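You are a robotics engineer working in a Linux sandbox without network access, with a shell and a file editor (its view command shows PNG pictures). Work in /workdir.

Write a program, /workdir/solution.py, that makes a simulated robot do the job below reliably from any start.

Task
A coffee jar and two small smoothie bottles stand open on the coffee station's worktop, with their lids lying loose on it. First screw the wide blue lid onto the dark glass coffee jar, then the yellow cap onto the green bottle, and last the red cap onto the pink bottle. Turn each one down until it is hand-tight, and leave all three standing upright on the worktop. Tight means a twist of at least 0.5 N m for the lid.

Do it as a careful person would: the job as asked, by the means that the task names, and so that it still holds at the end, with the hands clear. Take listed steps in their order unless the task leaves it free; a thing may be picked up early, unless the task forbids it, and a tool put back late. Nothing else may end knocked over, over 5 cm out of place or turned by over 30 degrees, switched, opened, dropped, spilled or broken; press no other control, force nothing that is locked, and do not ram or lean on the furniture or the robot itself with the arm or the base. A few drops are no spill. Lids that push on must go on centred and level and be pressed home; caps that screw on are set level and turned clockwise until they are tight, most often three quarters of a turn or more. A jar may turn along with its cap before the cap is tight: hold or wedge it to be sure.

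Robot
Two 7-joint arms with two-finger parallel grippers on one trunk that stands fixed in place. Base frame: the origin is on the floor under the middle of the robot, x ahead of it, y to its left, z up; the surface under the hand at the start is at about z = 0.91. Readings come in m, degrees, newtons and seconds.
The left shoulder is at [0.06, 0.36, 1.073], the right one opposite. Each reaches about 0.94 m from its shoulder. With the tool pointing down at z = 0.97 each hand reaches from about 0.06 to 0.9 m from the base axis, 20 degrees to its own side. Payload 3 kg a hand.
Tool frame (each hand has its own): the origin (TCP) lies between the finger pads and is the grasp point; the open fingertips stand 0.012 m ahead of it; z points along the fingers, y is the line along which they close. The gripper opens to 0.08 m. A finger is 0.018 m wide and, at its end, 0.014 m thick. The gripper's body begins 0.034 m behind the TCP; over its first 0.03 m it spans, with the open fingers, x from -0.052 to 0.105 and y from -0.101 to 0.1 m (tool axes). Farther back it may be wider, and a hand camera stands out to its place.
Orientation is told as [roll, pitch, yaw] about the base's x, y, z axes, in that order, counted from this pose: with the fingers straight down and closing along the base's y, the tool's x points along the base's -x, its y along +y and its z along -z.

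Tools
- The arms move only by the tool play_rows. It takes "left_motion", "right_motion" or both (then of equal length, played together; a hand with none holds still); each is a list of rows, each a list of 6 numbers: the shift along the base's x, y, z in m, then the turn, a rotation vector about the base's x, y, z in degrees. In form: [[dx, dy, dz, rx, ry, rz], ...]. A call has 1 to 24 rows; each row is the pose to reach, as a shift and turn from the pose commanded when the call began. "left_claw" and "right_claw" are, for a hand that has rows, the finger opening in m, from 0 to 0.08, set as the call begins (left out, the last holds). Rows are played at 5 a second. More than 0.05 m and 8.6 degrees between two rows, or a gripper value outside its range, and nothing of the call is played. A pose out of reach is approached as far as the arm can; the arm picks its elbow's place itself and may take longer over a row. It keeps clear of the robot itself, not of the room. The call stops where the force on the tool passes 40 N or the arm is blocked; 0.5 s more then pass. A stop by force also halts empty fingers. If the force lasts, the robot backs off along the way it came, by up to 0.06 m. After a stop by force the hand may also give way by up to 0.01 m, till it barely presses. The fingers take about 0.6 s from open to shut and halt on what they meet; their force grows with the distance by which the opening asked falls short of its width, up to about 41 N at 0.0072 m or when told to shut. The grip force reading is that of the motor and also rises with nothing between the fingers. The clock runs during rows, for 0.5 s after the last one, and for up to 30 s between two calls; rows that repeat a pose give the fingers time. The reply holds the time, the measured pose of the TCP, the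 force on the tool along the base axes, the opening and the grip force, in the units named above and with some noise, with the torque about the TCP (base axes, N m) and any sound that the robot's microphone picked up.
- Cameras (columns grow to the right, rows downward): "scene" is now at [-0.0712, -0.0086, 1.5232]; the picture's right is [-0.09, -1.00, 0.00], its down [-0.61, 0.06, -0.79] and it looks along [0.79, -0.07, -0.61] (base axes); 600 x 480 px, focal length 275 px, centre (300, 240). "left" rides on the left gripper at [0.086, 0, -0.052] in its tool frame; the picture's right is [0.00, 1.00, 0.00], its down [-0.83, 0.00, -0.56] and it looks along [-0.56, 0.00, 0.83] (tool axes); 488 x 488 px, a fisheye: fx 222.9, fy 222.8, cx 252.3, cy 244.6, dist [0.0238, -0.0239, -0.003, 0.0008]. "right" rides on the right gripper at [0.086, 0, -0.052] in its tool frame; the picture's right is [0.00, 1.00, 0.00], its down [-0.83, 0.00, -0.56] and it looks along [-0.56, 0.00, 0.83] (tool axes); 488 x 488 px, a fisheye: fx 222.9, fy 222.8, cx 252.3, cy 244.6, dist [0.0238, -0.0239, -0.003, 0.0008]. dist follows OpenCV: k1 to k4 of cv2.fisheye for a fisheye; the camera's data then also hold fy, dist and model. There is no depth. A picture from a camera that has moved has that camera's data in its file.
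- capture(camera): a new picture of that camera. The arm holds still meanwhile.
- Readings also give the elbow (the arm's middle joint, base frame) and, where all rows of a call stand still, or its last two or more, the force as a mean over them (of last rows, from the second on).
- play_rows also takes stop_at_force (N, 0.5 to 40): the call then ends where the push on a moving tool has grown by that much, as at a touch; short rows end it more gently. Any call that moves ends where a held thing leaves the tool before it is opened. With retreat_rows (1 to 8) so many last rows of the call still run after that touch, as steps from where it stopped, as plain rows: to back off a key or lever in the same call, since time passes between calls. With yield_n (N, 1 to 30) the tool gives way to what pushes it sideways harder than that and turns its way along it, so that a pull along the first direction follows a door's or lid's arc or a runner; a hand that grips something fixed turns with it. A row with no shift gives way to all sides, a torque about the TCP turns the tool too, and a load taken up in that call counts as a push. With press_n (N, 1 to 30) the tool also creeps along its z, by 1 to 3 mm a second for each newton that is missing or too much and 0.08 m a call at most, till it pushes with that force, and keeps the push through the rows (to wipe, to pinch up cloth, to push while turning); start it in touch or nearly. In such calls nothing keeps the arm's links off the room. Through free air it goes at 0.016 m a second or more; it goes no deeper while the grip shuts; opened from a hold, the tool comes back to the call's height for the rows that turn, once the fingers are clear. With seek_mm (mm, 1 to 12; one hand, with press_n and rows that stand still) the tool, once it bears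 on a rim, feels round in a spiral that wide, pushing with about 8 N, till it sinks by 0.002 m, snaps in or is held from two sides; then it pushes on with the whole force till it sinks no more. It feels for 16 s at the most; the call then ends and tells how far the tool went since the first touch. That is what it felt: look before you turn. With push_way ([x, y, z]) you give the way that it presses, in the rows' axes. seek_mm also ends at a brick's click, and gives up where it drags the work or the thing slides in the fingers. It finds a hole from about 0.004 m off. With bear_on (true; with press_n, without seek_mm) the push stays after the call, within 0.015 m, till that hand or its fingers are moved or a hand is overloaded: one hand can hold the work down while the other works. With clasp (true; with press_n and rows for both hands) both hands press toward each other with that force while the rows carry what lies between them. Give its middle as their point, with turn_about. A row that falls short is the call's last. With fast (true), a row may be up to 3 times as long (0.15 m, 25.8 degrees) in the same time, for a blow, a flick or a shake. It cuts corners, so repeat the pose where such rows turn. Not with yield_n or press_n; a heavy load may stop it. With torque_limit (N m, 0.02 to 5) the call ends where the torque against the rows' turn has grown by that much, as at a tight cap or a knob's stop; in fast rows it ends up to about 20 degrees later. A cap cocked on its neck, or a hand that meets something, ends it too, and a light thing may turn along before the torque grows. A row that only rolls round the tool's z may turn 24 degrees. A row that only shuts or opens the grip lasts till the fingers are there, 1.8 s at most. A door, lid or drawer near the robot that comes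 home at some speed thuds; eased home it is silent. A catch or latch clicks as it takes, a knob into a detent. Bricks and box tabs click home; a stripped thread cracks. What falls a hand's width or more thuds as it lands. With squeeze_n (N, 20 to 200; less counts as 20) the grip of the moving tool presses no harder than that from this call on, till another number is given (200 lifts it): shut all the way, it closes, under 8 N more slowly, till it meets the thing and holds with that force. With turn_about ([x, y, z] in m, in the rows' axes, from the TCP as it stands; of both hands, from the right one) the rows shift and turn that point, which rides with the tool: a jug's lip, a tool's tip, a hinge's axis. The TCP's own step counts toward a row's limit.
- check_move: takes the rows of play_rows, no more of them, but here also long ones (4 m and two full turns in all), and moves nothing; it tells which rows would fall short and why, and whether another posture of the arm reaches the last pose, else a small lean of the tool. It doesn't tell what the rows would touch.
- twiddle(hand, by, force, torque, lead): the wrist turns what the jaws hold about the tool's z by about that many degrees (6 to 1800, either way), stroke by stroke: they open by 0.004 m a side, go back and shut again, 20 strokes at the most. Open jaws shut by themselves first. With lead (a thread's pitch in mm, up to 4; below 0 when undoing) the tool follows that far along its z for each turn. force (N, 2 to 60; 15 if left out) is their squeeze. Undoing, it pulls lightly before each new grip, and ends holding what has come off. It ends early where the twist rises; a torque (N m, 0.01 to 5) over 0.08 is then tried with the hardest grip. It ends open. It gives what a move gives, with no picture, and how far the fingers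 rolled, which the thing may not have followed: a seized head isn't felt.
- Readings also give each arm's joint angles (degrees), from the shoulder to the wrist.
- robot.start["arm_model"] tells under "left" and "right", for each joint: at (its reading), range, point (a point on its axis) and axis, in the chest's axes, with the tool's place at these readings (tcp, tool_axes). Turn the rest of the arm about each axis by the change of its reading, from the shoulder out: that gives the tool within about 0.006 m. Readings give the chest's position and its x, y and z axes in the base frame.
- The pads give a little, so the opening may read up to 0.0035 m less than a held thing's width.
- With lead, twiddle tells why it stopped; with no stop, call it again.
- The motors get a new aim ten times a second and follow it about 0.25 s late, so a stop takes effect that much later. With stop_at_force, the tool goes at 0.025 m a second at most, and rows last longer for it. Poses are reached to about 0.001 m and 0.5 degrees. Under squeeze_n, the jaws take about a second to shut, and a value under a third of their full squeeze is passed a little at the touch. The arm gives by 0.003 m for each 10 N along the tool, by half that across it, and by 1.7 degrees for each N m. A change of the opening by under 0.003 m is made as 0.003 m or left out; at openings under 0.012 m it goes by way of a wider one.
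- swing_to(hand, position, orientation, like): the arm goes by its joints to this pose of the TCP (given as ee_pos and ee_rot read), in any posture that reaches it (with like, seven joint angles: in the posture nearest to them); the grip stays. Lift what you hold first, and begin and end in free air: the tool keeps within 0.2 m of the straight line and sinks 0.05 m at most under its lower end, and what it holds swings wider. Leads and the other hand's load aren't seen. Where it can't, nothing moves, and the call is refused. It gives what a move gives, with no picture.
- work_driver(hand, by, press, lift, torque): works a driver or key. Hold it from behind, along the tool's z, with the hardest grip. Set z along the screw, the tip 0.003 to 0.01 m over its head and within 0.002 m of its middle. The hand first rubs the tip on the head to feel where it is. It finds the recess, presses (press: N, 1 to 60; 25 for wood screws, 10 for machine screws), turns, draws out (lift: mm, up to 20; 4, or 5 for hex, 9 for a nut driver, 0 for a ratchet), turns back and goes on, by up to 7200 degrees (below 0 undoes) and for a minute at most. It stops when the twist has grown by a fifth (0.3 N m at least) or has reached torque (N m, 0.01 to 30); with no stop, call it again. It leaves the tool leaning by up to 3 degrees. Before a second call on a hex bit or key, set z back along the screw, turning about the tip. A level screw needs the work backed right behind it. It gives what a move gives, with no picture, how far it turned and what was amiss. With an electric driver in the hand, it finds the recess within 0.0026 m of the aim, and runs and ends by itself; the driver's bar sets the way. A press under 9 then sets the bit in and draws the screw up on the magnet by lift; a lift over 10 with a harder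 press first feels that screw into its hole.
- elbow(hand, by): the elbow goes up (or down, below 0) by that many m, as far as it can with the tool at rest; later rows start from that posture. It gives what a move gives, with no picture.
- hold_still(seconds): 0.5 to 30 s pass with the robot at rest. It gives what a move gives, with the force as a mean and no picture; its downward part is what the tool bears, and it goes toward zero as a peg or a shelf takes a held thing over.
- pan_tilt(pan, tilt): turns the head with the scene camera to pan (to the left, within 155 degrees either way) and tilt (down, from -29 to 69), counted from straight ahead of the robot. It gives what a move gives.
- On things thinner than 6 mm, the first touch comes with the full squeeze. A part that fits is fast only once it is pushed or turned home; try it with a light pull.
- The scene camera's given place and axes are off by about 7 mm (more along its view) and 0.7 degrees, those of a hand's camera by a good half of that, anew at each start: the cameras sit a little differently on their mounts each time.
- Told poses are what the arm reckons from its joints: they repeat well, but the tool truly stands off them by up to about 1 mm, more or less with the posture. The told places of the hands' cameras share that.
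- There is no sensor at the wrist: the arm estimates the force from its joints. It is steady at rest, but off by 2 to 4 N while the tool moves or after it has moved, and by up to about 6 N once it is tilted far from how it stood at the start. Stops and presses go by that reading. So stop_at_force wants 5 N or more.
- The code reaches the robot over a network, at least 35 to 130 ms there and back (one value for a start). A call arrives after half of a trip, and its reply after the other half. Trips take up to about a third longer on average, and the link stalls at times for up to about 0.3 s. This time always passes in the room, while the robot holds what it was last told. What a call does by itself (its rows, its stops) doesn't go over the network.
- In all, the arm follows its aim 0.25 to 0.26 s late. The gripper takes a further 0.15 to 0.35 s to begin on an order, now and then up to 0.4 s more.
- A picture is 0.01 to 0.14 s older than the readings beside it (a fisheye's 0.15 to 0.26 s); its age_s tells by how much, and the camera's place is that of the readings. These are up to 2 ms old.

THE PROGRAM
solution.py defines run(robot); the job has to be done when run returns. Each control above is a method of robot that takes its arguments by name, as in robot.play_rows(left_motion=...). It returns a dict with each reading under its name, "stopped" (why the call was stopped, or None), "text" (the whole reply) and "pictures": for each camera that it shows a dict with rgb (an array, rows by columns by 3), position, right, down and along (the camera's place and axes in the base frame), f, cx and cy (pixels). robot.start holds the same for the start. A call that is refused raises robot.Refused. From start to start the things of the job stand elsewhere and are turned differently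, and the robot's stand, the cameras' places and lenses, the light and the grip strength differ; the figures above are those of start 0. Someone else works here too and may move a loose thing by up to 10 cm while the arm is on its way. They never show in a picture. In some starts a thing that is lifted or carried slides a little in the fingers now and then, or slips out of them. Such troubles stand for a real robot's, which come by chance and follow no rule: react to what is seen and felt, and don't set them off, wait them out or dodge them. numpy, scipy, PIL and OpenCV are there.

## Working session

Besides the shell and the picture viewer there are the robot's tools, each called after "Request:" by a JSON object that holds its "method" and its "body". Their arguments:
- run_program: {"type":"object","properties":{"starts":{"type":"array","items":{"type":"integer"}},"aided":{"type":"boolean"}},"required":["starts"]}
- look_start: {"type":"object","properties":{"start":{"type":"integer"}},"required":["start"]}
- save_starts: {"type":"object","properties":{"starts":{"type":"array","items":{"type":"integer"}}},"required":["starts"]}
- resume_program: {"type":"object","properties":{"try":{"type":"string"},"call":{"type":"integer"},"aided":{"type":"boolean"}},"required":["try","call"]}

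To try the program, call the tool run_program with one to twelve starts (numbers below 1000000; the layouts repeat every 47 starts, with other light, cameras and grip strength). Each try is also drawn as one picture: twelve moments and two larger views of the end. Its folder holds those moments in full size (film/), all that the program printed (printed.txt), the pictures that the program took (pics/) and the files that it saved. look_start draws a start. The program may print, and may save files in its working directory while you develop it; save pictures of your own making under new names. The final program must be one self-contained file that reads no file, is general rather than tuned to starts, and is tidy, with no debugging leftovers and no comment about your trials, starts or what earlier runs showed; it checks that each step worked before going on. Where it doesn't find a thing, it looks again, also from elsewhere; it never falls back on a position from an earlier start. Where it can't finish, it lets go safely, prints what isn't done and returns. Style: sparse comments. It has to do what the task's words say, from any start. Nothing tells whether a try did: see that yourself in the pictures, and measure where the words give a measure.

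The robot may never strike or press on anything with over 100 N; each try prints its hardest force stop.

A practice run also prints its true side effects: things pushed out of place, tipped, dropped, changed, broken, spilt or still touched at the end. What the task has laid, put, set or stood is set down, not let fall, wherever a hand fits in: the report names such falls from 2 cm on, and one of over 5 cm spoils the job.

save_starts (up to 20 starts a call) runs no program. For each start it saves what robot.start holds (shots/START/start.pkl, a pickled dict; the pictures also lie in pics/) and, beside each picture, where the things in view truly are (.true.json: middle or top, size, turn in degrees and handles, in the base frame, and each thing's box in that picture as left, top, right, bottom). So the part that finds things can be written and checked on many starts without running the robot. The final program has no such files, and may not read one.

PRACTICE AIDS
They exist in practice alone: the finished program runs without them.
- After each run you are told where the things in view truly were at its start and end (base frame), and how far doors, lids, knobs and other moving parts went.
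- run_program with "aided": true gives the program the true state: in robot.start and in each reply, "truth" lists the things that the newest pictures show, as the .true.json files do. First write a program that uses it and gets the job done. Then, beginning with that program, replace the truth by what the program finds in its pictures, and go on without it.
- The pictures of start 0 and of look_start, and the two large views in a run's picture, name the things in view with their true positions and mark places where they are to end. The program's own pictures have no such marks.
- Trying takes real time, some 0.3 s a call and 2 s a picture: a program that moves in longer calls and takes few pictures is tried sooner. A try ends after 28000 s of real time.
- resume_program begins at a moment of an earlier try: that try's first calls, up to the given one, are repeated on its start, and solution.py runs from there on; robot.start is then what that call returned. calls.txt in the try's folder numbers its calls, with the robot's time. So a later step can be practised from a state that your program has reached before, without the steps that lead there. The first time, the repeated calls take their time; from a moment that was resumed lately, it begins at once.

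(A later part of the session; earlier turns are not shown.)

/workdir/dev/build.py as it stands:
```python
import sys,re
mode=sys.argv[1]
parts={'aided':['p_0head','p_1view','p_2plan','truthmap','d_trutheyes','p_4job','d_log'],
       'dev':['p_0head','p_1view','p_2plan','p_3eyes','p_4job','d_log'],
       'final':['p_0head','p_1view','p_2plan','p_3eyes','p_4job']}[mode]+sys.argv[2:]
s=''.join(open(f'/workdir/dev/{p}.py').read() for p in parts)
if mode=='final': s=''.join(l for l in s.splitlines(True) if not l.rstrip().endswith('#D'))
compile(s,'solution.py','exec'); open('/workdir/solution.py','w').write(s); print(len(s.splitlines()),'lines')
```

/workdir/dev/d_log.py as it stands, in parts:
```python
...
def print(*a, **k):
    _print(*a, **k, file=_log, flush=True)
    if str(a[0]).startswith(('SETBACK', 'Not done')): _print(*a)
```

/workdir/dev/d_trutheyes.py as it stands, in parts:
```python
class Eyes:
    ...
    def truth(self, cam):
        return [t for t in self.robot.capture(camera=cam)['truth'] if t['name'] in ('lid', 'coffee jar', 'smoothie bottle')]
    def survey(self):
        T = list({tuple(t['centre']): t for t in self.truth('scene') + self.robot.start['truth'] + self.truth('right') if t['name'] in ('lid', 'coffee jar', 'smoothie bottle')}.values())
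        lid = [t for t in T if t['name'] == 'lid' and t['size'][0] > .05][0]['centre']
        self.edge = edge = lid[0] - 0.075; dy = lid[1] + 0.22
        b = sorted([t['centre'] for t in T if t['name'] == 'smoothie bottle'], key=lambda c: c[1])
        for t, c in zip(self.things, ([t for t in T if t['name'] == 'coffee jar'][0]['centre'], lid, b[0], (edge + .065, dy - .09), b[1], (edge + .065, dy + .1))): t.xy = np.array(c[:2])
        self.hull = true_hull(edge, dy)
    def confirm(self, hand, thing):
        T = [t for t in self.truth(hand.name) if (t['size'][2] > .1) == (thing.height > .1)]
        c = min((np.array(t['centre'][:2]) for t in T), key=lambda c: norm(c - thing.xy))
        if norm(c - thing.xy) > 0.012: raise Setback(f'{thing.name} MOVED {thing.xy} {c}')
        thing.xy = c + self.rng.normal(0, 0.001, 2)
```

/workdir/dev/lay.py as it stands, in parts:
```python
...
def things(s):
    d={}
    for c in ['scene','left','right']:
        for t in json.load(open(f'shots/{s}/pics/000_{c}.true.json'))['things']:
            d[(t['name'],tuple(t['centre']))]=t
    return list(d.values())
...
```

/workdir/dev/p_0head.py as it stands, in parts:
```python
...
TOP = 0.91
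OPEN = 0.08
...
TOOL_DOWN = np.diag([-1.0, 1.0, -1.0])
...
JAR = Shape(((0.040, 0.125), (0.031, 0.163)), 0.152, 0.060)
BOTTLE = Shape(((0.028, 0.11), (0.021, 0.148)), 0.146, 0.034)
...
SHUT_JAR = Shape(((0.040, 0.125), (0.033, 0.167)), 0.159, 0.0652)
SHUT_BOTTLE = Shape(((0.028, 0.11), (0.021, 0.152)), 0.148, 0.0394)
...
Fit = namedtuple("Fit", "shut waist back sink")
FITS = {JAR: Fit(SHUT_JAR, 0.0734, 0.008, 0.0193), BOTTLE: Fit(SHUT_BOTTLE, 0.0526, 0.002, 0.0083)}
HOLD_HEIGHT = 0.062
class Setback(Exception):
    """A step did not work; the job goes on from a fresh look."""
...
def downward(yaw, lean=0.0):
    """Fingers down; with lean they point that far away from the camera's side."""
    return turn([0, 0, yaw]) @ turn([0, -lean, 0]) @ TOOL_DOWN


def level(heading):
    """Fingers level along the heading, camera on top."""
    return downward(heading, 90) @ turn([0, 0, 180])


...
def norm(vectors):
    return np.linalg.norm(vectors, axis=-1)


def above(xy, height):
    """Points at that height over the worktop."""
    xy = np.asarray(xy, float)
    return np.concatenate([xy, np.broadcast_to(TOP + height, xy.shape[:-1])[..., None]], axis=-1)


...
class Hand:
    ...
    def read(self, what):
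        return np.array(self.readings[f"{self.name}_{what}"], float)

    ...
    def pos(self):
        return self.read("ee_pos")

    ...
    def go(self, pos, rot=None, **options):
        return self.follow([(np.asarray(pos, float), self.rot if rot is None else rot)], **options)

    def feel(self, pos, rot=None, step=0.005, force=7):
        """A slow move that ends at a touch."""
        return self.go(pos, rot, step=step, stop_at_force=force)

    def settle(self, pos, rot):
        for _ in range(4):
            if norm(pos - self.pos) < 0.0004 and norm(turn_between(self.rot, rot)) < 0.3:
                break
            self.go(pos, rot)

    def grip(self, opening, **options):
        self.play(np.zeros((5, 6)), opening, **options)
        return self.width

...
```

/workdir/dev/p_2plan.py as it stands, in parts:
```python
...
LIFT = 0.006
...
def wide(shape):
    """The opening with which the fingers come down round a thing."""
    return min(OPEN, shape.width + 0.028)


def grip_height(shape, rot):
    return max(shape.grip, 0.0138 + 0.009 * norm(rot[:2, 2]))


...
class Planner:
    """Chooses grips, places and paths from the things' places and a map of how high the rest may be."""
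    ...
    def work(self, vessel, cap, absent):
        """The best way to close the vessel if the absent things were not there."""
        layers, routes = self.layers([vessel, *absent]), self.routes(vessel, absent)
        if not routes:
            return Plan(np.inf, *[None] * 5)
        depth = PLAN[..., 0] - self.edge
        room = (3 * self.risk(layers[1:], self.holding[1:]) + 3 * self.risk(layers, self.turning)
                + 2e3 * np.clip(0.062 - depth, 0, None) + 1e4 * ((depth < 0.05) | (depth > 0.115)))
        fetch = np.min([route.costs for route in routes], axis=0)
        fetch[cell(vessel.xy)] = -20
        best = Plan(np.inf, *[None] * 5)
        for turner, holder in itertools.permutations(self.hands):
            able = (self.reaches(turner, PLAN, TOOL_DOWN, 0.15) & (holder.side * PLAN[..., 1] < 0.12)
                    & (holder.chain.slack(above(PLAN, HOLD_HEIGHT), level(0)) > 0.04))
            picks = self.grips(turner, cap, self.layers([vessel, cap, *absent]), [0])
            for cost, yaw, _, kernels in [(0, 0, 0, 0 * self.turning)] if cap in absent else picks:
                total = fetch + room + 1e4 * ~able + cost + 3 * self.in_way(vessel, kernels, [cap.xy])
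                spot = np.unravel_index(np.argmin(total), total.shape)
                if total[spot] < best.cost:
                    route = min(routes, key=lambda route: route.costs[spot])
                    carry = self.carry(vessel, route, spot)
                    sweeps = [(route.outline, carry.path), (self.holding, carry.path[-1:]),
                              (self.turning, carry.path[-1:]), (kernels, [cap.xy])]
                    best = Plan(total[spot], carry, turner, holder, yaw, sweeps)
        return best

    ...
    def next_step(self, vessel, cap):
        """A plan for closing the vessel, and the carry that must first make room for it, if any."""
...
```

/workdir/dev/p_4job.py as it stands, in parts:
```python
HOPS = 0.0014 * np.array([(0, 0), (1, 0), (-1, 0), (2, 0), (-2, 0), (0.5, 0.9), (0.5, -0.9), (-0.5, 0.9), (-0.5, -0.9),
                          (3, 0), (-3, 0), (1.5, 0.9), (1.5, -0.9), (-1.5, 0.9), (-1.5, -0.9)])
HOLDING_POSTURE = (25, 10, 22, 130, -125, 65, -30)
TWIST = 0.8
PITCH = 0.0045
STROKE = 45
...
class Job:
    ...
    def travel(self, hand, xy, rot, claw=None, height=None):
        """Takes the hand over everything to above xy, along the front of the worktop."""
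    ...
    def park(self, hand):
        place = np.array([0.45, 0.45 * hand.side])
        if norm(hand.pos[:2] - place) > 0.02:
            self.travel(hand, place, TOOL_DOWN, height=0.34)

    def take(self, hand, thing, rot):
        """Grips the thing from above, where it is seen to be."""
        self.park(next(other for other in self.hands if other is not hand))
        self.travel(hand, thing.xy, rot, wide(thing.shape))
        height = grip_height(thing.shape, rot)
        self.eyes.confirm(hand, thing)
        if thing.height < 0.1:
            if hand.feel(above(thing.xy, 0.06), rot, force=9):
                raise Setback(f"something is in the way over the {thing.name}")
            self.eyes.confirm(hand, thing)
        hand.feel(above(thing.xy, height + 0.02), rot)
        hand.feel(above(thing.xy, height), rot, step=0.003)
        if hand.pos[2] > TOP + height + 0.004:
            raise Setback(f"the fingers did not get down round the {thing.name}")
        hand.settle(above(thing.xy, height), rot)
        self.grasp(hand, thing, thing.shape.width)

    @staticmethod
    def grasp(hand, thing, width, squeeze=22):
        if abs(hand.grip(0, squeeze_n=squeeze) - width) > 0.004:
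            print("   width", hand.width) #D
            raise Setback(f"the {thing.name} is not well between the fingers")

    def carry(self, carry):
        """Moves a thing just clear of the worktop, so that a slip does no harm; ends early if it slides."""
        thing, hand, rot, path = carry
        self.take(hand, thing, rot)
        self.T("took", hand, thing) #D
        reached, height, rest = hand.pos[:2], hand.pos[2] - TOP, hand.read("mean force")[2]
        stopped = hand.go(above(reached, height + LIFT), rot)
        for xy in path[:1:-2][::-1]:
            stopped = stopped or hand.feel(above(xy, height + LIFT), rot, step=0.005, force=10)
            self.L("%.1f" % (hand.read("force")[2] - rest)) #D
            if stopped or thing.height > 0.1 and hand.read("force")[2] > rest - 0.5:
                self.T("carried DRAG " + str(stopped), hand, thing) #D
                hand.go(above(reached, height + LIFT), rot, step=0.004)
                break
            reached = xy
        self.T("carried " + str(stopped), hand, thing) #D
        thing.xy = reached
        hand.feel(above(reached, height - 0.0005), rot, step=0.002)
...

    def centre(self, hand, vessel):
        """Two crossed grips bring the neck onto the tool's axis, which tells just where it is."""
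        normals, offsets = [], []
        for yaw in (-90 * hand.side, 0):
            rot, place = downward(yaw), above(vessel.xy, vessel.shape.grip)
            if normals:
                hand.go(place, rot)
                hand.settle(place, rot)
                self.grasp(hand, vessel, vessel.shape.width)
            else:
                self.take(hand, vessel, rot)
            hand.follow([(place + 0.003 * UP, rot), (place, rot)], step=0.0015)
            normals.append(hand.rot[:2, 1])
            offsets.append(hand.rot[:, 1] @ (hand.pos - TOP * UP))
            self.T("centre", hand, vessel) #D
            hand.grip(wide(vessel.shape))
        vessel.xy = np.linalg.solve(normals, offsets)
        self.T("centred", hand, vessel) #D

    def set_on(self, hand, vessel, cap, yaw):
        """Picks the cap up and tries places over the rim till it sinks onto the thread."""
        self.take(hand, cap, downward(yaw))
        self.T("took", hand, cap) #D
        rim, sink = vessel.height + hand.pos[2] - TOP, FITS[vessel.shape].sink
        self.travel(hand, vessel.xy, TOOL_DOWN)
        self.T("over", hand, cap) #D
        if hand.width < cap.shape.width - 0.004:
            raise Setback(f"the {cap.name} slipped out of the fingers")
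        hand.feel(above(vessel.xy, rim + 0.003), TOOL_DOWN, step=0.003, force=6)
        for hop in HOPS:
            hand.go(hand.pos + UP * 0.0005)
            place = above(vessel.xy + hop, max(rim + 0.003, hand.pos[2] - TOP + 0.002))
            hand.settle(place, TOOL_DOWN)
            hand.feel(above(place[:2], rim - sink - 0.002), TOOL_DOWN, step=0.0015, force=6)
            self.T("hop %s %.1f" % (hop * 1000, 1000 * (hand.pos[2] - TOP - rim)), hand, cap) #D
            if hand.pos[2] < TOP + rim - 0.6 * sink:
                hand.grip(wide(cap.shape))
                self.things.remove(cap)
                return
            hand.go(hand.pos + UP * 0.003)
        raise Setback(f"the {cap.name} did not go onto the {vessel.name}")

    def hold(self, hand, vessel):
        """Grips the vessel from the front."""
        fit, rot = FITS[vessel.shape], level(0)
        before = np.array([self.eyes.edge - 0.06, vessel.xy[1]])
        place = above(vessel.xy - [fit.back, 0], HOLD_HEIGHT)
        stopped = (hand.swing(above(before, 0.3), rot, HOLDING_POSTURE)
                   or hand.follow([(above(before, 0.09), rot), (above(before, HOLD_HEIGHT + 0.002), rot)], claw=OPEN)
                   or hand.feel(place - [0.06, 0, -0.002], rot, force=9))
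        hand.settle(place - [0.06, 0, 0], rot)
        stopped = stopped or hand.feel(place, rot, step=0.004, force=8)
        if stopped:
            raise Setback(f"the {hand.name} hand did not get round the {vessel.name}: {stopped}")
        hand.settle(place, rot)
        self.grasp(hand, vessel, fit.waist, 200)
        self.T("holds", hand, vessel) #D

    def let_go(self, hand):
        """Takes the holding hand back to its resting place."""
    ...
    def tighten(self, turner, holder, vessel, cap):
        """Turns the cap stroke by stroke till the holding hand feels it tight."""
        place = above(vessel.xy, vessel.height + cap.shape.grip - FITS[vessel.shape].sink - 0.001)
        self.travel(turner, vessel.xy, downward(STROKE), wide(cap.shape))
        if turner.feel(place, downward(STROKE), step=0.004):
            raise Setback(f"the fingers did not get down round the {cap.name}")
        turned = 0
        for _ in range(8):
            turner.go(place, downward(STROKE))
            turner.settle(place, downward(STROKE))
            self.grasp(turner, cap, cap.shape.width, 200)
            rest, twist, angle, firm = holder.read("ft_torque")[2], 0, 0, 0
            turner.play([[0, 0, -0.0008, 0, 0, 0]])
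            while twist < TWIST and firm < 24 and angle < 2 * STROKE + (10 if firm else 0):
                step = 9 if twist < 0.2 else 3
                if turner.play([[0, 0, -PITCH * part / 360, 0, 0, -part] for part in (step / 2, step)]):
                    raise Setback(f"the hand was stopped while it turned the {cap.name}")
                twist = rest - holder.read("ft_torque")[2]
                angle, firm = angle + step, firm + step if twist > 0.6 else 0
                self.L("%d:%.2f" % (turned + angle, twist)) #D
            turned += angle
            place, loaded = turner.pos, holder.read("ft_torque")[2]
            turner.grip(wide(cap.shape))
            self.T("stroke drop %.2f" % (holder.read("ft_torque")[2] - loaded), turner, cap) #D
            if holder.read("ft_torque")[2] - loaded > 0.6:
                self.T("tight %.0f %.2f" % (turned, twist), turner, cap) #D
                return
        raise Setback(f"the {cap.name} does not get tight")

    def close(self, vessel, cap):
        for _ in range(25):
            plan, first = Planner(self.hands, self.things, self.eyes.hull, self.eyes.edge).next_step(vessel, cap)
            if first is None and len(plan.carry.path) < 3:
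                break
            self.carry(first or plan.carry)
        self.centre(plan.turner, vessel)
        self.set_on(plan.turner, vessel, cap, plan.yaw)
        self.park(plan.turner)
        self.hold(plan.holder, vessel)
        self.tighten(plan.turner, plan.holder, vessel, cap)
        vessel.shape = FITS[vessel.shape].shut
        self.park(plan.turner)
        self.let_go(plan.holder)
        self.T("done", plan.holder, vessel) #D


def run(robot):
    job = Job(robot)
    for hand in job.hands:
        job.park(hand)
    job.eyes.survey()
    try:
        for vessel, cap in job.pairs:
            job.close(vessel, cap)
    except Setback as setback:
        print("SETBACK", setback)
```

View /workdir/start0/pics/000_scene.png

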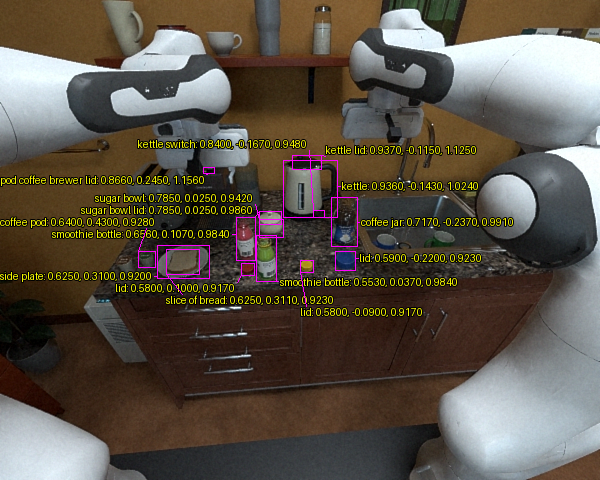

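```bash
cd /workdir; ls runs | tail -30; cat dev/vt.py dev/t1.py dev/e6.py dev/show.py; cat runs/019_start3/log.txt | cut -c1-260 | head -40
```

```text
004_start3
005_start30
006_start30
007_start30
008_start25
009_start25
009_start30
010_start1
010_start14
010_start17
010_start2
010_start28
010_start29
010_start3
010_start9
011_start3
012_start3
013_start3
014_start25
014_start3
015_start25
015_start3
016_start3
017_start25
018_start3
019_start25
019_start3
import sys,pickle,time,glob
exec(open('/workdir/dev/p_0head.py').read()); exec(open('/workdir/dev/p_1view.py').read())
np.set_printoptions(precision=4,suppress=True,linewidth=200)
def loadrun(d):
    D=pickle.load(open(d+'/views.pkl','rb'))
    mounts={'left':np.zeros(6),'right':np.zeros(6)}
    V=[]
    for v in D['views']:
        w=View(v['pic'],mounts[v['cam']]); w.tag=v['tag']; w.truth=v['truth']; w.rd=v['rd']; w.cam=v['cam']; V.append(w)
    return D,mounts,V
exec(open('/workdir/dev/vt.py').read())
for d in sorted(glob.glob('/workdir/runs/010_*')):
    D,mounts,V=loadrun(d)
    S=[v for v in V if v.tag in('start','survey')]
    t=time.time(); top=calibrate(S,list(mounts.values()),0.91)
    r=np.abs(calibrate.res)
    print(d[-7:],'%.4f'%top,mounts['left'],mounts['right'],len(r)//2,'med %.2f mm'%(np.median(r)*1000),'%.1fs'%(time.time()-t))

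def run(robot):
    rd = dict(robot.start)
    H = {n: Hand(robot, rd, n) for n in SIDE}
    views = []
    def keep(n, pic, truth, tag):
        views.append(dict(cam=n, pic=pic, truth=truth, tag=tag, rd={k: v for k, v in rd.items() if k not in ('pictures', 'arm_model', 'truth')}))
    def snap(n, tag):
        r = robot.capture(camera=n); keep(n, r['pictures'][n], r.get('truth'), tag); return r
    for n in SIDE: keep(n, robot.start['pictures'][n], robot.start.get('truth'), 'start')
    P = [(0.64, 0.33, 1.23, -70, 0), (0.69, 0.17, 1.21, -100, 0), (0.66, 0.07, 1.19, 25, 0), (0.50, 0.06, 1.20, 0, 15), (0.54, 0.26, 1.24, -10, -20)]
    def pose(h, p): return np.array([p[0], h.side * p[1], p[2]]), downward(h.side * p[3], p[4])
    for h in H.values():
        print(h.go([0.45, h.side * 0.45, 1.25], downward(0)))
    for h in H.values():
        for p in P:
            s = h.go(*pose(h, p)); snap(h.name, 'survey')
            if s: print(h.name, p, s)
        h.go([0.45, h.side * 0.45, 1.25], downward(0))
    T = {}
    for v in views:
        for t in v['truth']:
            if t['name'] in ('lid', 'coffee jar', 'smoothie bottle'): T[tuple(t['centre'])] = t
    print(len(T), sorted(T))
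    for c, t in sorted(T.items(), key=lambda kv: kv[0][1]):
        h = H['left' if c[1] > 0.0 else 'right']
        o = H['right' if c[1] > 0.0 else 'left']
        if abs(o.pos[1]) < 0.44: o.follow([(np.array([0.55, o.pos[1], 1.2]), downward(0)), (np.array([0.45, o.side * 0.45, 1.25]), downward(0))])
        lean = 0 if t['name'] == 'lid' else 20
        p = np.array([c[0], c[1], 1.115]); R = downward(0, lean)
        while h.chain.slack(p, R) < 0.01 and lean < 45: lean += 5; R = downward(0, lean)
        s = h.follow([(np.array([min(h.pos[0], 0.58), h.pos[1], 1.17]), R), (np.array([min(c[0], 0.58), c[1], 1.17]), R), (p + [-0.03, 0, 0.04], R)])
        r = snap(h.name, 'far ' + t['name'])
        s = h.go(p, R)
        r = snap(h.name, 'near ' + t['name'])
        now = {tuple(t['centre']) for t in r['truth'] if t['name'] in ('lid', 'coffee jar', 'smoothie bottle')}
        if s or now - set(T): print(t['name'], c, s, 'NEW', now - set(T))
    pickle.dump(dict(views=views, start={k: v for k, v in robot.start.items() if k != 'pictures'}), open('views.pkl', 'wb'))
import sys,cv2,numpy as np
# usage: show.py out scale ncols gamma files...
out,sc,nc,g=sys.argv[1],float(sys.argv[2]),int(sys.argv[3]),float(sys.argv[4])
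ims=[]
for f in sys.argv[5:]:
    crop=None
    if ':' in f: f,c=f.split(':'); crop=list(map(int,c.split(',')))
    im=cv2.imread(f)
    if crop: im=im[crop[1]:crop[3],crop[0]:crop[2]]
    im=(255*(im/255.)**g).astype(np.uint8)
    im=cv2.resize(im,None,fx=sc,fy=sc,interpolation=cv2.INTER_CUBIC if sc>1 else cv2.INTER_AREA)
    cv2.putText(im,f.split('/')[-1][:-4],(3,14),0,0.45,(0,255,255),1)
    ims.append(im)
H=max(i.shape[0] for i in ims);W=max(i.shape[1] for i in ims)
ims=[cv2.copyMakeBorder(i,0,H-i.shape[0],0,W-i.shape[1],0) for i in ims]
while len(ims)%nc: ims.append(ims[0]*0)
cv2.imwrite(out,np.vstack([np.hstack(ims[i:i+nc]) for i in range(0,len(ims),nc)]))
   plan coffee jar 184 ('green bottle', array([0.704, 0.028]))
  22 l gre took p[661.9 -1.8 1056.4] F[0 -0.1 0.2] w34.8/20 s[0.1 -0.2 -72.4] y-34 t0
-3.3 -3.3 -2.7 -3.6 -2.3   29 l gre carried None p[703.6 27.5 1062.6] F[-0.8 -0.6 -2.1] w34.8/20 s[-0.6 -0.5 -72.6] y-34 t0
   plan coffee jar 19 None
  51 r cof took p[735.9 -150.3 1061.8] F[1 -0.1 -0.8] w58.7/20 c[-0.9 0.3 -69.8] y80 t0
-4.8 -5.3 -6.4 -5.8 1.6   58 r cof carried DRAG None p[695.7 -108.8 1069.4] F[1.9 -3.6 0.9] w58.7/20 c[1.3 -2.2 -76.4] y79 t3
  60 r cof carried None p[703.1 -114.7 1068.6] F[-3.1 -1.5 3.5] w58.4/20 c[-2.1 0.7 -76.6] y78 t1
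   plan coffee jar 16 None
  76 r cof took p[698.5 -114.7 1061.8] F[1 -0.3 -1.1] w58.4/19 c[0.5 0.7 -69.8] y78 t0
-6.3 2.2   79 r cof carried DRAG stopped in row 3 (right hand): the force on the tool changed by as much as was asked; the commanded pose now lies on the row's line, as far along as the tool got p[687.9 -99.8 1068.7] F[0.8 -0.9 1] w58.1/21 c[2.1 -0.2 -76.7] y7
  81 r cof carried stopped in row 3 (right hand): the force on the tool changed by as much as was asked; the commanded pose now lies on the row's line, as far along as the tool got p[696.4 -106.5 1069.9] F[-0.1 4.4 3.1] w58.0/21 c[-1.4 2.5 -76.9] y77 t3
SETBACK the coffee jar did not get to its place: stopped in row 3 (right hand): the force on the tool changed by as much as was asked; the commanded pose now lies on the row's line, as far along as the tool got
```

```bash
cd /workdir; python - <<'E'
s=open('dev/p_4job.py').read()
a=s.index('    def take(self'); b=s.index('    def centre(self')
s=s[:a]+'''    def take(self, hand, thing, rot):
        """Grips the thing from above, where it is seen to be."""
        self.park(next(other for other in self.hands if other is not hand))
        self.travel(hand, thing.xy, rot, wide(thing.shape))
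        height = grip_height(thing.shape, rot)
        self.eyes.confirm(hand, thing)
        if thing.height < 0.1:
            if hand.feel(above(thing.xy, 0.06), rot, force=9):
                raise Setback(f"something is in the way over the {thing.name}")
            self.eyes.confirm(hand, thing)
        hand.feel(above(thing.xy, height + 0.02), rot)
        hand.feel(above(thing.xy, height), rot, step=0.003)
        if hand.pos[2] > TOP + height + 0.004:
            raise Setback(f"the fingers did not get down round the {thing.name}")
        hand.settle(above(thing.xy, height), rot)
        self.grasp(hand, thing, thing.shape.width, HARD if thing.height > 0.1 else LIGHT)

    @staticmethod
    def grasp(hand, thing, width, squeeze):
        if abs(hand.grip(0, squeeze_n=squeeze) - width) > 0.004:
            print("   width", hand.width) #D
            raise Setback(f"the {thing.name} is not well between the fingers")

    def carry(self, carry):
        """Moves a thing just clear of the worktop, so that a slip does no harm; ends early if it drags."""
        thing, hand, rot, path = carry
        self.take(hand, thing, rot)
        self.T("took", hand, thing) #D
        thing.xy, height, rest = hand.pos[:2], hand.pos[2] - TOP, hand.read("mean force")[2]
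        hand.go(above(thing.xy, height + LIFT), rot)
        for xy in path[:1:-2][::-1]:
            stopped = hand.feel(above(xy, height + LIFT), rot, force=10)
            self.L("%.1f" % (hand.read("force")[2] - rest)) #D
            if stopped or thing.height > 0.1 and hand.read("force")[2] > rest - 0.3:
                self.T("carried DRAG " + str(stopped)[:50], hand, thing) #D
                hand.go(above(thing.xy, height + LIFT), rot, step=0.004)
                break
            thing.xy = xy
        self.T("carried", hand, thing) #D
        hand.feel(above(thing.xy, height - 0.0005), rot, step=0.002)
        hand.grip(wide(thing.shape))

'''+s[b:]
s=s.replace("self.grasp(hand, vessel, vessel.shape.width)\n","self.grasp(hand, vessel, vessel.shape.width, HARD)\n").replace("fit.waist, 200)","fit.waist, HARD)").replace("cap.shape.width, 200)","cap.shape.width, HARD)")
s=s.replace("TWIST = 0.8\n","LIGHT, HARD = 22, 200\nTWIST = 0.8\n")
a=s.index('    def set_on(self'); b=s.index('    def hold(self')
s=s[:a]+'''    def seat(self, hand, vessel, rim):
        """Tries places over the rim till the cap in the hand sinks onto the thread."""
        sink, hops = FITS[vessel.shape].sink, list(HOPS)
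        hand.feel(above(vessel.xy, rim + 0.003), TOOL_DOWN, step=0.003, force=6)
        for _ in range(len(HOPS) + 6):
            if not hops or hand.width < 0.03:
                break
            xy = vessel.xy + hops.pop(0)
            hand.go(above(hand.pos[:2], max(rim + 0.003, hand.pos[2] - TOP + 0.001)), TOOL_DOWN)
            hand.settle(above(xy, hand.pos[2] - TOP), TOOL_DOWN)
            hand.feel(above(xy, rim - sink - 0.002), TOOL_DOWN, step=0.0015, force=6)
            touch = hand.pos[2] - TOP
            self.T("hop %s %.1f" % ((xy - vessel.xy) * 1000, 1000 * (touch - rim)), hand, vessel) #D
            if touch < rim - 0.6 * sink:
                return True
            if touch > rim + 0.002:
                rim, hops = touch, list(HOPS)
        return False

    def set_on(self, hand, vessel, cap, yaw):
        """Sets the cap on the vessel, or else puts it back."""
        self.take(hand, cap, downward(yaw))
        self.T("took", hand, cap) #D
        height, seated = hand.pos[2] - TOP, False
        try:
            self.travel(hand, vessel.xy, TOOL_DOWN)
            self.T("over", hand, cap) #D
            seated = self.seat(hand, vessel, vessel.height + height)
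        finally:
            if not seated and hand.width > 0.03:
                self.travel(hand, cap.xy, downward(yaw))
                hand.feel(above(cap.xy, height - 0.001), downward(yaw), step=0.003)
            hand.grip(wide(cap.shape))
        if not seated:
            raise Setback(f"the {cap.name} did not go onto the {vessel.name}")
        self.things.remove(cap)
        vessel.shape = FITS[vessel.shape].shut

'''+s[b:]
s=s.replace('''fit, rot = FITS[vessel.shape], level(0)''','''fit, rot = FITS[vessel.shape], level(0)''')
s=s.replace("place = above(vessel.xy, vessel.height + cap.shape.grip - FITS[vessel.shape].sink - 0.001)","place = above(vessel.xy, vessel.shape.grip + 0.003)")
a=s.index('    def close(self')
s=s[:a]+'''    def close(self, vessel, cap):
        for _ in range(40):
            plan, first = Planner(self.hands, self.things, self.eyes.hull, self.eyes.edge).next_step(vessel, cap)
            if first is None and len(plan.carry.path) < 3:
                break
            self.carry(first or plan.carry)
        else:
            raise Setback(f"the {vessel.name} does not get to a clear place")
        self.centre(plan.turner, vessel)
        if cap in self.things:
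            self.set_on(plan.turner, vessel, cap, plan.yaw)
        self.park(plan.turner)
        self.hold(plan.holder, vessel)
        self.tighten(plan.turner, plan.holder, vessel, cap)
        self.withdraw()
        self.T("done", plan.holder, vessel) #D

    def withdraw(self):
        """Lets go and takes both hands to their resting places, the upper one first."""
        for hand in sorted(self.hands, key=lambda hand: hand.rot[2, 2]):
            if hand.rot[2, 2] > -0.5:
                self.let_go(hand)
            elif hand.read("grasp_force") > 5:
                hand.grip(min(OPEN, hand.width + 0.02))
            self.park(hand)


def run(robot):
    job = Job(robot)
    left, fresh, setbacks = list(job.pairs), False, 0
    while left and setbacks < 12:
        try:
            if not fresh:
                job.withdraw()
                job.eyes.survey()
                fresh = True
            job.close(*left[0])
            left.pop(0)
        except (Setback, robot.Refused) as setback:
            print("SETBACK", setback)
            fresh, setbacks = False, setbacks + 1
    if left:
        job.withdraw()
        print("Not done:", ", ".join(f"the {cap.name} on the {vessel.name}" for vessel, cap in left))
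'''
open('dev/p_4job.py','w').write(s)
s=open('dev/p_0head.py').read()
s=s.replace('''FITS = {JAR: Fit(SHUT_JAR, 0.0734, 0.008, 0.0193), BOTTLE: Fit(SHUT_BOTTLE, 0.0526, 0.002, 0.0083)}''','''FITS = {**dict.fromkeys((JAR, SHUT_JAR), Fit(SHUT_JAR, 0.0734, 0.008, 0.0193)),
        **dict.fromkeys((BOTTLE, SHUT_BOTTLE), Fit(SHUT_BOTTLE, 0.0526, 0.002, 0.0083))}''')
open('dev/p_0head.py','w').write(s)
s=open('dev/p_2plan.py').read()
s=s.replace("for cost, yaw, _, kernels in [(0, 0, 0, 0 * self.turning)] if cap in absent else picks:","for cost, yaw, _, kernels in picks if cap in self.things and cap not in absent else [(0, 0, 0, 0 * self.turning)]:")
open('dev/p_2plan.py','w').write(s)
s=open('dev/d_trutheyes.py').read()
s=s.replace("    def survey(self):\n","""    def survey(self):
        if self.things[0].xy is not None:
            T = self.truth('scene')
            for thing in self.things:
                C = [np.array(t['centre'][:2]) for t in T if (t['size'][2] > .1) == (thing.height > .1) and abs(t['size'][0] - 2 * thing.radius) < 0.012]
                if C: thing.xy = min(C, key=lambda c: norm(c - thing.xy))
            return
""")
open('dev/d_trutheyes.py','w').write(s)
E
python - <<'E'
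# grip heights: old turn place vs new
print('jar', .163+.018-.0193-.001, .159+.003, 'bottle', .148+.0138-.0083-.001, .148+.003)
E
python dev/build.py aided
```

```text
jar 0.16069999999999998 0.162 bottle 0.1525 0.151
866 lines
```

Request:
{"method": "run_program", "body": {"starts": [3,25,30,1], "aided": true}}

```text
start 3: the program ran to its end; ended at 956 s after 698 calls; force stops 0; side effects: none; picture: runs/020_start3/film.png
truly, at the start (base frame, m): coffee jar middle [0.735, -0.15, 0.991], turned 80.0 degrees; smoothie bottle middle [0.662, -0.002, 0.984], turned -34.0 degrees; smoothie bottle middle [0.721, 0.133, 0.984], turned 80.0 degrees; pod coffee brewer lid middle [0.866, 0.245, 1.156], turned to -0.0 degrees (shut 0.0, open 100.0); lid middle [0.59, -0.22, 0.923], turned 90.0 degrees; slice of bread middle [0.626, 0.31, 0.923]; lid middle [0.58, 0.1, 0.917], turned 90.0 degrees; side plate middle [0.625, 0.31, 0.92], turned 90.0 degrees; kettle lid middle [0.937, -0.115, 1.125], turned to -0.0 degrees (shut 0.0, open 82.0); coffee pod middle [0.64, 0.43, 0.928], turned -90.0 degrees; kettle switch middle [0.839, -0.167, 0.948], turned to 0.0 degrees (shut 0.0, open 14.0); sugar bowl lid middle [0.785, 0.025, 0.986], turned 90.0 degrees; lid middle [0.58, -0.09, 0.917], turned 90.0 degrees; pod coffee brewer brew button middle [0.966, 0.205, 1.147], slid to -0.0 (shut 0.0, open 0.003); pod coffee brewer power button middle [0.966, 0.285, 1.147], slid to -0.0 (shut 0.0, open 0.003); coffee pod middle [0.62, 0.49, 0.928], turned -90.0 degrees
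truly, at the end (base frame, m): coffee jar middle [0.753, -0.084, 0.991], turned 75.0 degrees; smoothie bottle middle [0.66, -0.164, 0.984], turned -45.0 degrees; smoothie bottle middle [0.624, -0.046, 0.984], turned 75.0 degrees; coffee pod middle [0.62, 0.49, 0.928], turned -90.0 degrees; coffee pod middle [0.64, 0.43, 0.928], turned -90.0 degrees; slice of bread middle [0.626, 0.31, 0.923]; side plate middle [0.625, 0.31, 0.92], turned 90.0 degrees; lid middle [0.66, -0.164, 1.054], turned 114.0 degrees
truly, parts that move: pod coffee brewer lid turns from 0 (shut) to 100 (open) degrees: -0 at the start, -0 to -0 on the way, -0 at the end; kettle lid turns from 0 (shut) to 82 (open) degrees: -0 at the start, -0 to -0 on the way, -0 at the end; kettle switch turns from 0 (shut) to 14 (open) degrees: 0 at the start, 0 to 0 on the way, 0 at the end; pod coffee brewer brew button slides from 0 (shut) to 3 (open) mm: -0 at the start, -0 to -0 on the way, -0 at the end; pod coffee brewer power button slides from 0 (shut) to 3 (open) mm: -0 at the start, -0 to -0 on the way, -0 at the end; top coffee station drawer slides from 0 (shut) to 475 (open) mm: 0 at the start, 0 to 0 on the way, 0 at the end; toaster browning dial turns from 0 (shut) to 250 (open) degrees: 100 at the start, 100 to 100 on the way, 100 at the end; second coffee station drawer slides from 0 (shut) to 475 (open) mm: 0 at the start, 0 to 0 on the way, 0 at the end
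SETBACK coffee jar MOVED [0.7359 -0.1501] [0.728 -0.14]

start 25: the program ran to its end; ended at 571 s after 343 calls; force stops 0; side effects: none; picture: runs/020_start25/film.png
truly, at the start (base frame, m): coffee jar middle [0.803, -0.128, 0.991], turned 57.0 degrees; smoothie bottle middle [0.62, 0.05, 0.984], turned 28.0 degrees; smoothie bottle middle [0.725, 0.199, 0.984], turned 65.0 degrees; lid middle [0.64, -0.17, 0.923], turned 90.0 degrees; lid middle [0.63, 0.15, 0.917], turned 90.0 degrees; pod coffee brewer lid middle [0.915, 0.295, 1.156], turned to -0.0 degrees (shut 0.0, open 100.0); lid middle [0.63, -0.04, 0.917], turned 90.0 degrees; slice of bread middle [0.675, 0.361, 0.923]; side plate middle [0.675, 0.36, 0.92], turned 90.0 degrees; sugar bowl lid middle [0.835, 0.075, 0.986], turned 90.0 degrees; sugar bowl middle [0.835, 0.075, 0.942], turned 90.0 degrees; coffee pod middle [0.69, 0.48, 0.928], turned -90.0 degrees; kettle switch middle [0.889, -0.117, 0.948], turned to 0.0 degrees (shut 0.0, open 14.0); pod coffee brewer brew button middle [1.016, 0.255, 1.147], slid to -0.0 (shut 0.0, open 0.003); kettle lid middle [0.987, -0.065, 1.125], turned to -0.0 degrees (shut 0.0, open 82.0); coffee pod middle [0.67, 0.54, 0.928], turned -90.0 degrees
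truly, at the end (base frame, m): coffee jar middle [0.633, 0.04, 0.991], turned 57.0 degrees; smoothie bottle middle [0.747, 0.079, 0.984], turned 27.0 degrees; smoothie bottle middle [0.725, 0.199, 0.984], turned 65.0 degrees; coffee pod middle [0.67, 0.54, 0.928], turned -90.0 degrees; coffee pod middle [0.69, 0.48, 0.928], turned -90.0 degrees; slice of bread middle [0.675, 0.361, 0.923]; side plate middle [0.675, 0.36, 0.92], turned 90.0 degrees
truly, parts that move: pod coffee brewer lid turns from 0 (shut) to 100 (open) degrees: -0 at the start, -0 to -0 on the way, -0 at the end; kettle switch turns from 0 (shut) to 14 (open) degrees: 0 at the start, 0 to 0 on the way, 0 at the end; pod coffee brewer brew button slides from 0 (shut) to 3 (open) mm: -0 at the start, -0 to -0 on the way, -0 at the end; kettle lid turns from 0 (shut) to 82 (open) degrees: -0 at the start, -0 to -0 on the way, -0 at the end; top coffee station drawer slides from 0 (shut) to 475 (open) mm: 0 at the start, 0 to 0 on the way, 0 at the end
SETBACK the right hand was stopped on its way: stopped in row 4 (right hand): the held thing left the tool; the commanded pose is now the measured one
SETBACK blue lid MOVED [0.6394 -0.17] [0.633 -0.158]
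SETBACK blue lid MOVED [0.6394 -0.17] [0.633 -0.158]
SETBACK blue lid MOVED [0.6394 -0.17] [0.633 -0.158]
SETBACK blue lid MOVED [0.6394 -0.17] [0.633 -0.158]
SETBACK blue lid MOVED [0.6394 -0.17] [0.633 -0.158]
SETBACK blue lid MOVED [0.6394 -0.17] [0.633 -0.158]
SETBACK blue lid MOVED [0.6394 -0.17] [0.633 -0.158]
SETBACK blue lid MOVED [0.6394 -0.17] [0.633 -0.158]
SETBACK the right hand was stopped on its way: the arm fell short
SETBACK the right hand was stopped on its way: the arm fell short
SETBACK blue lid MOVED [0.6394 -0.17] [0.633 -0.158]
Not done: the blue lid on the coffee jar, the yellow cap on the green bottle, the red cap on the pink bottle

start 30: the program ran to its end; ended at 1105 s after 794 calls; force stops 0; side effects: none; picture: runs/020_start30/film.png
truly, at the start (base frame, m): coffee jar middle [0.681, -0.106, 0.991], turned 92.0 degrees; smoothie bottle middle [0.652, 0.076, 0.984], turned -131.0 degrees; smoothie bottle middle [0.677, 0.213, 0.984], turned -107.0 degrees; lid middle [0.58, 0.15, 0.917], turned 90.0 degrees; slice of bread middle [0.626, 0.36, 0.923]; lid middle [0.59, -0.17, 0.923], turned 90.0 degrees; side plate middle [0.625, 0.36, 0.92], turned 90.0 degrees; lid middle [0.58, -0.04, 0.917], turned 90.0 degrees; coffee pod middle [0.64, 0.48, 0.928], turned -90.0 degrees; pod coffee brewer lid middle [0.866, 0.295, 1.156], turned to -0.0 degrees (shut 0.0, open 100.0); coffee pod middle [0.62, 0.54, 0.928], turned -90.0 degrees
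truly, at the end (base frame, m): coffee jar middle [0.749, -0.068, 0.991], turned 93.0 degrees; smoothie bottle middle [0.677, -0.164, 0.984], turned -135.0 degrees; smoothie bottle middle [0.63, 0.005, 0.984], turned -106.0 degrees; coffee pod middle [0.64, 0.48, 0.928], turned -90.0 degrees; coffee pod middle [0.62, 0.54, 0.928], turned -90.0 degrees; slice of bread middle [0.626, 0.36, 0.923]; side plate middle [0.625, 0.36, 0.92], turned 90.0 degrees; lid middle [0.677, -0.164, 1.054], turned 114.0 degrees
truly, parts that move: pod coffee brewer lid turns from 0 (shut) to 100 (open) degrees: -0 at the start, -0 to -0 on the way, -0 at the end; kettle lid turns from 0 (shut) to 82 (open) degrees: -0 at the start, -0 to -0 on the way, -0 at the end; kettle switch turns from 0 (shut) to 14 (open) degrees: 0 at the start, 0 to 0 on the way, 0 at the end; top coffee station drawer slides from 0 (shut) to 475 (open) mm: 0 at the start, 0 to 0 on the way, 0 at the end; toaster browning dial turns from 0 (shut) to 250 (open) degrees: 100 at the start, 100 to 100 on the way, 100 at the end; second coffee station drawer slides from 0 (shut) to 475 (open) mm: 0 at the start, 0 to 0 on the way, 0 at the end
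SETBACK the yellow cap did not go onto the green bottle

start 1: the program ran to its end; ended at 592 s after 407 calls; force stops 0; side effects: none; picture: runs/020_start1/film.png
truly, at the start (base frame, m): coffee jar middle [0.833, -0.283, 0.991], turned 28.0 degrees; smoothie bottle middle [0.719, -0.06, 0.984], turned -137.0 degrees; smoothie bottle middle [0.787, 0.03, 0.984], turned 14.0 degrees; lid middle [0.69, -0.27, 0.923], turned 90.0 degrees; lid middle [0.68, -0.14, 0.917], turned 90.0 degrees; lid middle [0.68, 0.05, 0.917], turned 90.0 degrees
truly, at the end (base frame, m): coffee jar middle [0.777, -0.3, 0.991], turned 25.0 degrees; smoothie bottle middle [0.674, -0.022, 0.984], turned -135.0 degrees; smoothie bottle middle [0.787, 0.03, 0.984], turned 14.0 degrees; lid middle [0.777, -0.3, 1.063], turned 178.0 degrees; coffee pod middle [0.72, 0.44, 0.928], turned -90.0 degrees; coffee pod middle [0.74, 0.38, 0.928], turned -90.0 degrees
truly, parts that move: kettle lid turns from 0 (shut) to 82 (open) degrees: -0 at the start, -0 to -0 on the way, -0 at the end; kettle switch turns from 0 (shut) to 14 (open) degrees: 0 at the start, 0 to 0 on the way, 0 at the end; tap spout turns from 0 (shut) to 60 (open) degrees: 0 at the start, 0 to 0 on the way, 0 at the end; pod coffee brewer lid turns from 0 (shut) to 100 (open) degrees: -0 at the start, -0 to -0 on the way, -0 at the end; top coffee station drawer slides from 0 (shut) to 475 (open) mm: 0 at the start, 0 to 0 on the way, 0 at the end
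SETBACK the right hand was stopped on its way: stopped in row 8 (right hand): the held thing left the tool; the commanded pose is now the measured one
SETBACK the right hand was stopped on its way: the arm fell short
SETBACK yellow cap MOVED [0.6809 -0.1399] [0.697 -0.073]
SETBACK the right hand was stopped on its way: the arm fell short
SETBACK the right hand was stopped on its way: the arm fell short
SETBACK the right hand was stopped on its way: the arm fell short
SETBACK the right hand was stopped on its way: the arm fell short
SETBACK the right hand was stopped on its way: the arm fell short
SETBACK the right hand was stopped on its way: the arm fell short
SETBACK the right hand was stopped on its way: the arm fell short
SETBACK the right hand was stopped on its way: the arm fell short
SETBACK the right hand was stopped on its way: the arm fell short
Not done: the yellow cap on the green bottle, the red cap on the pink bottle
```

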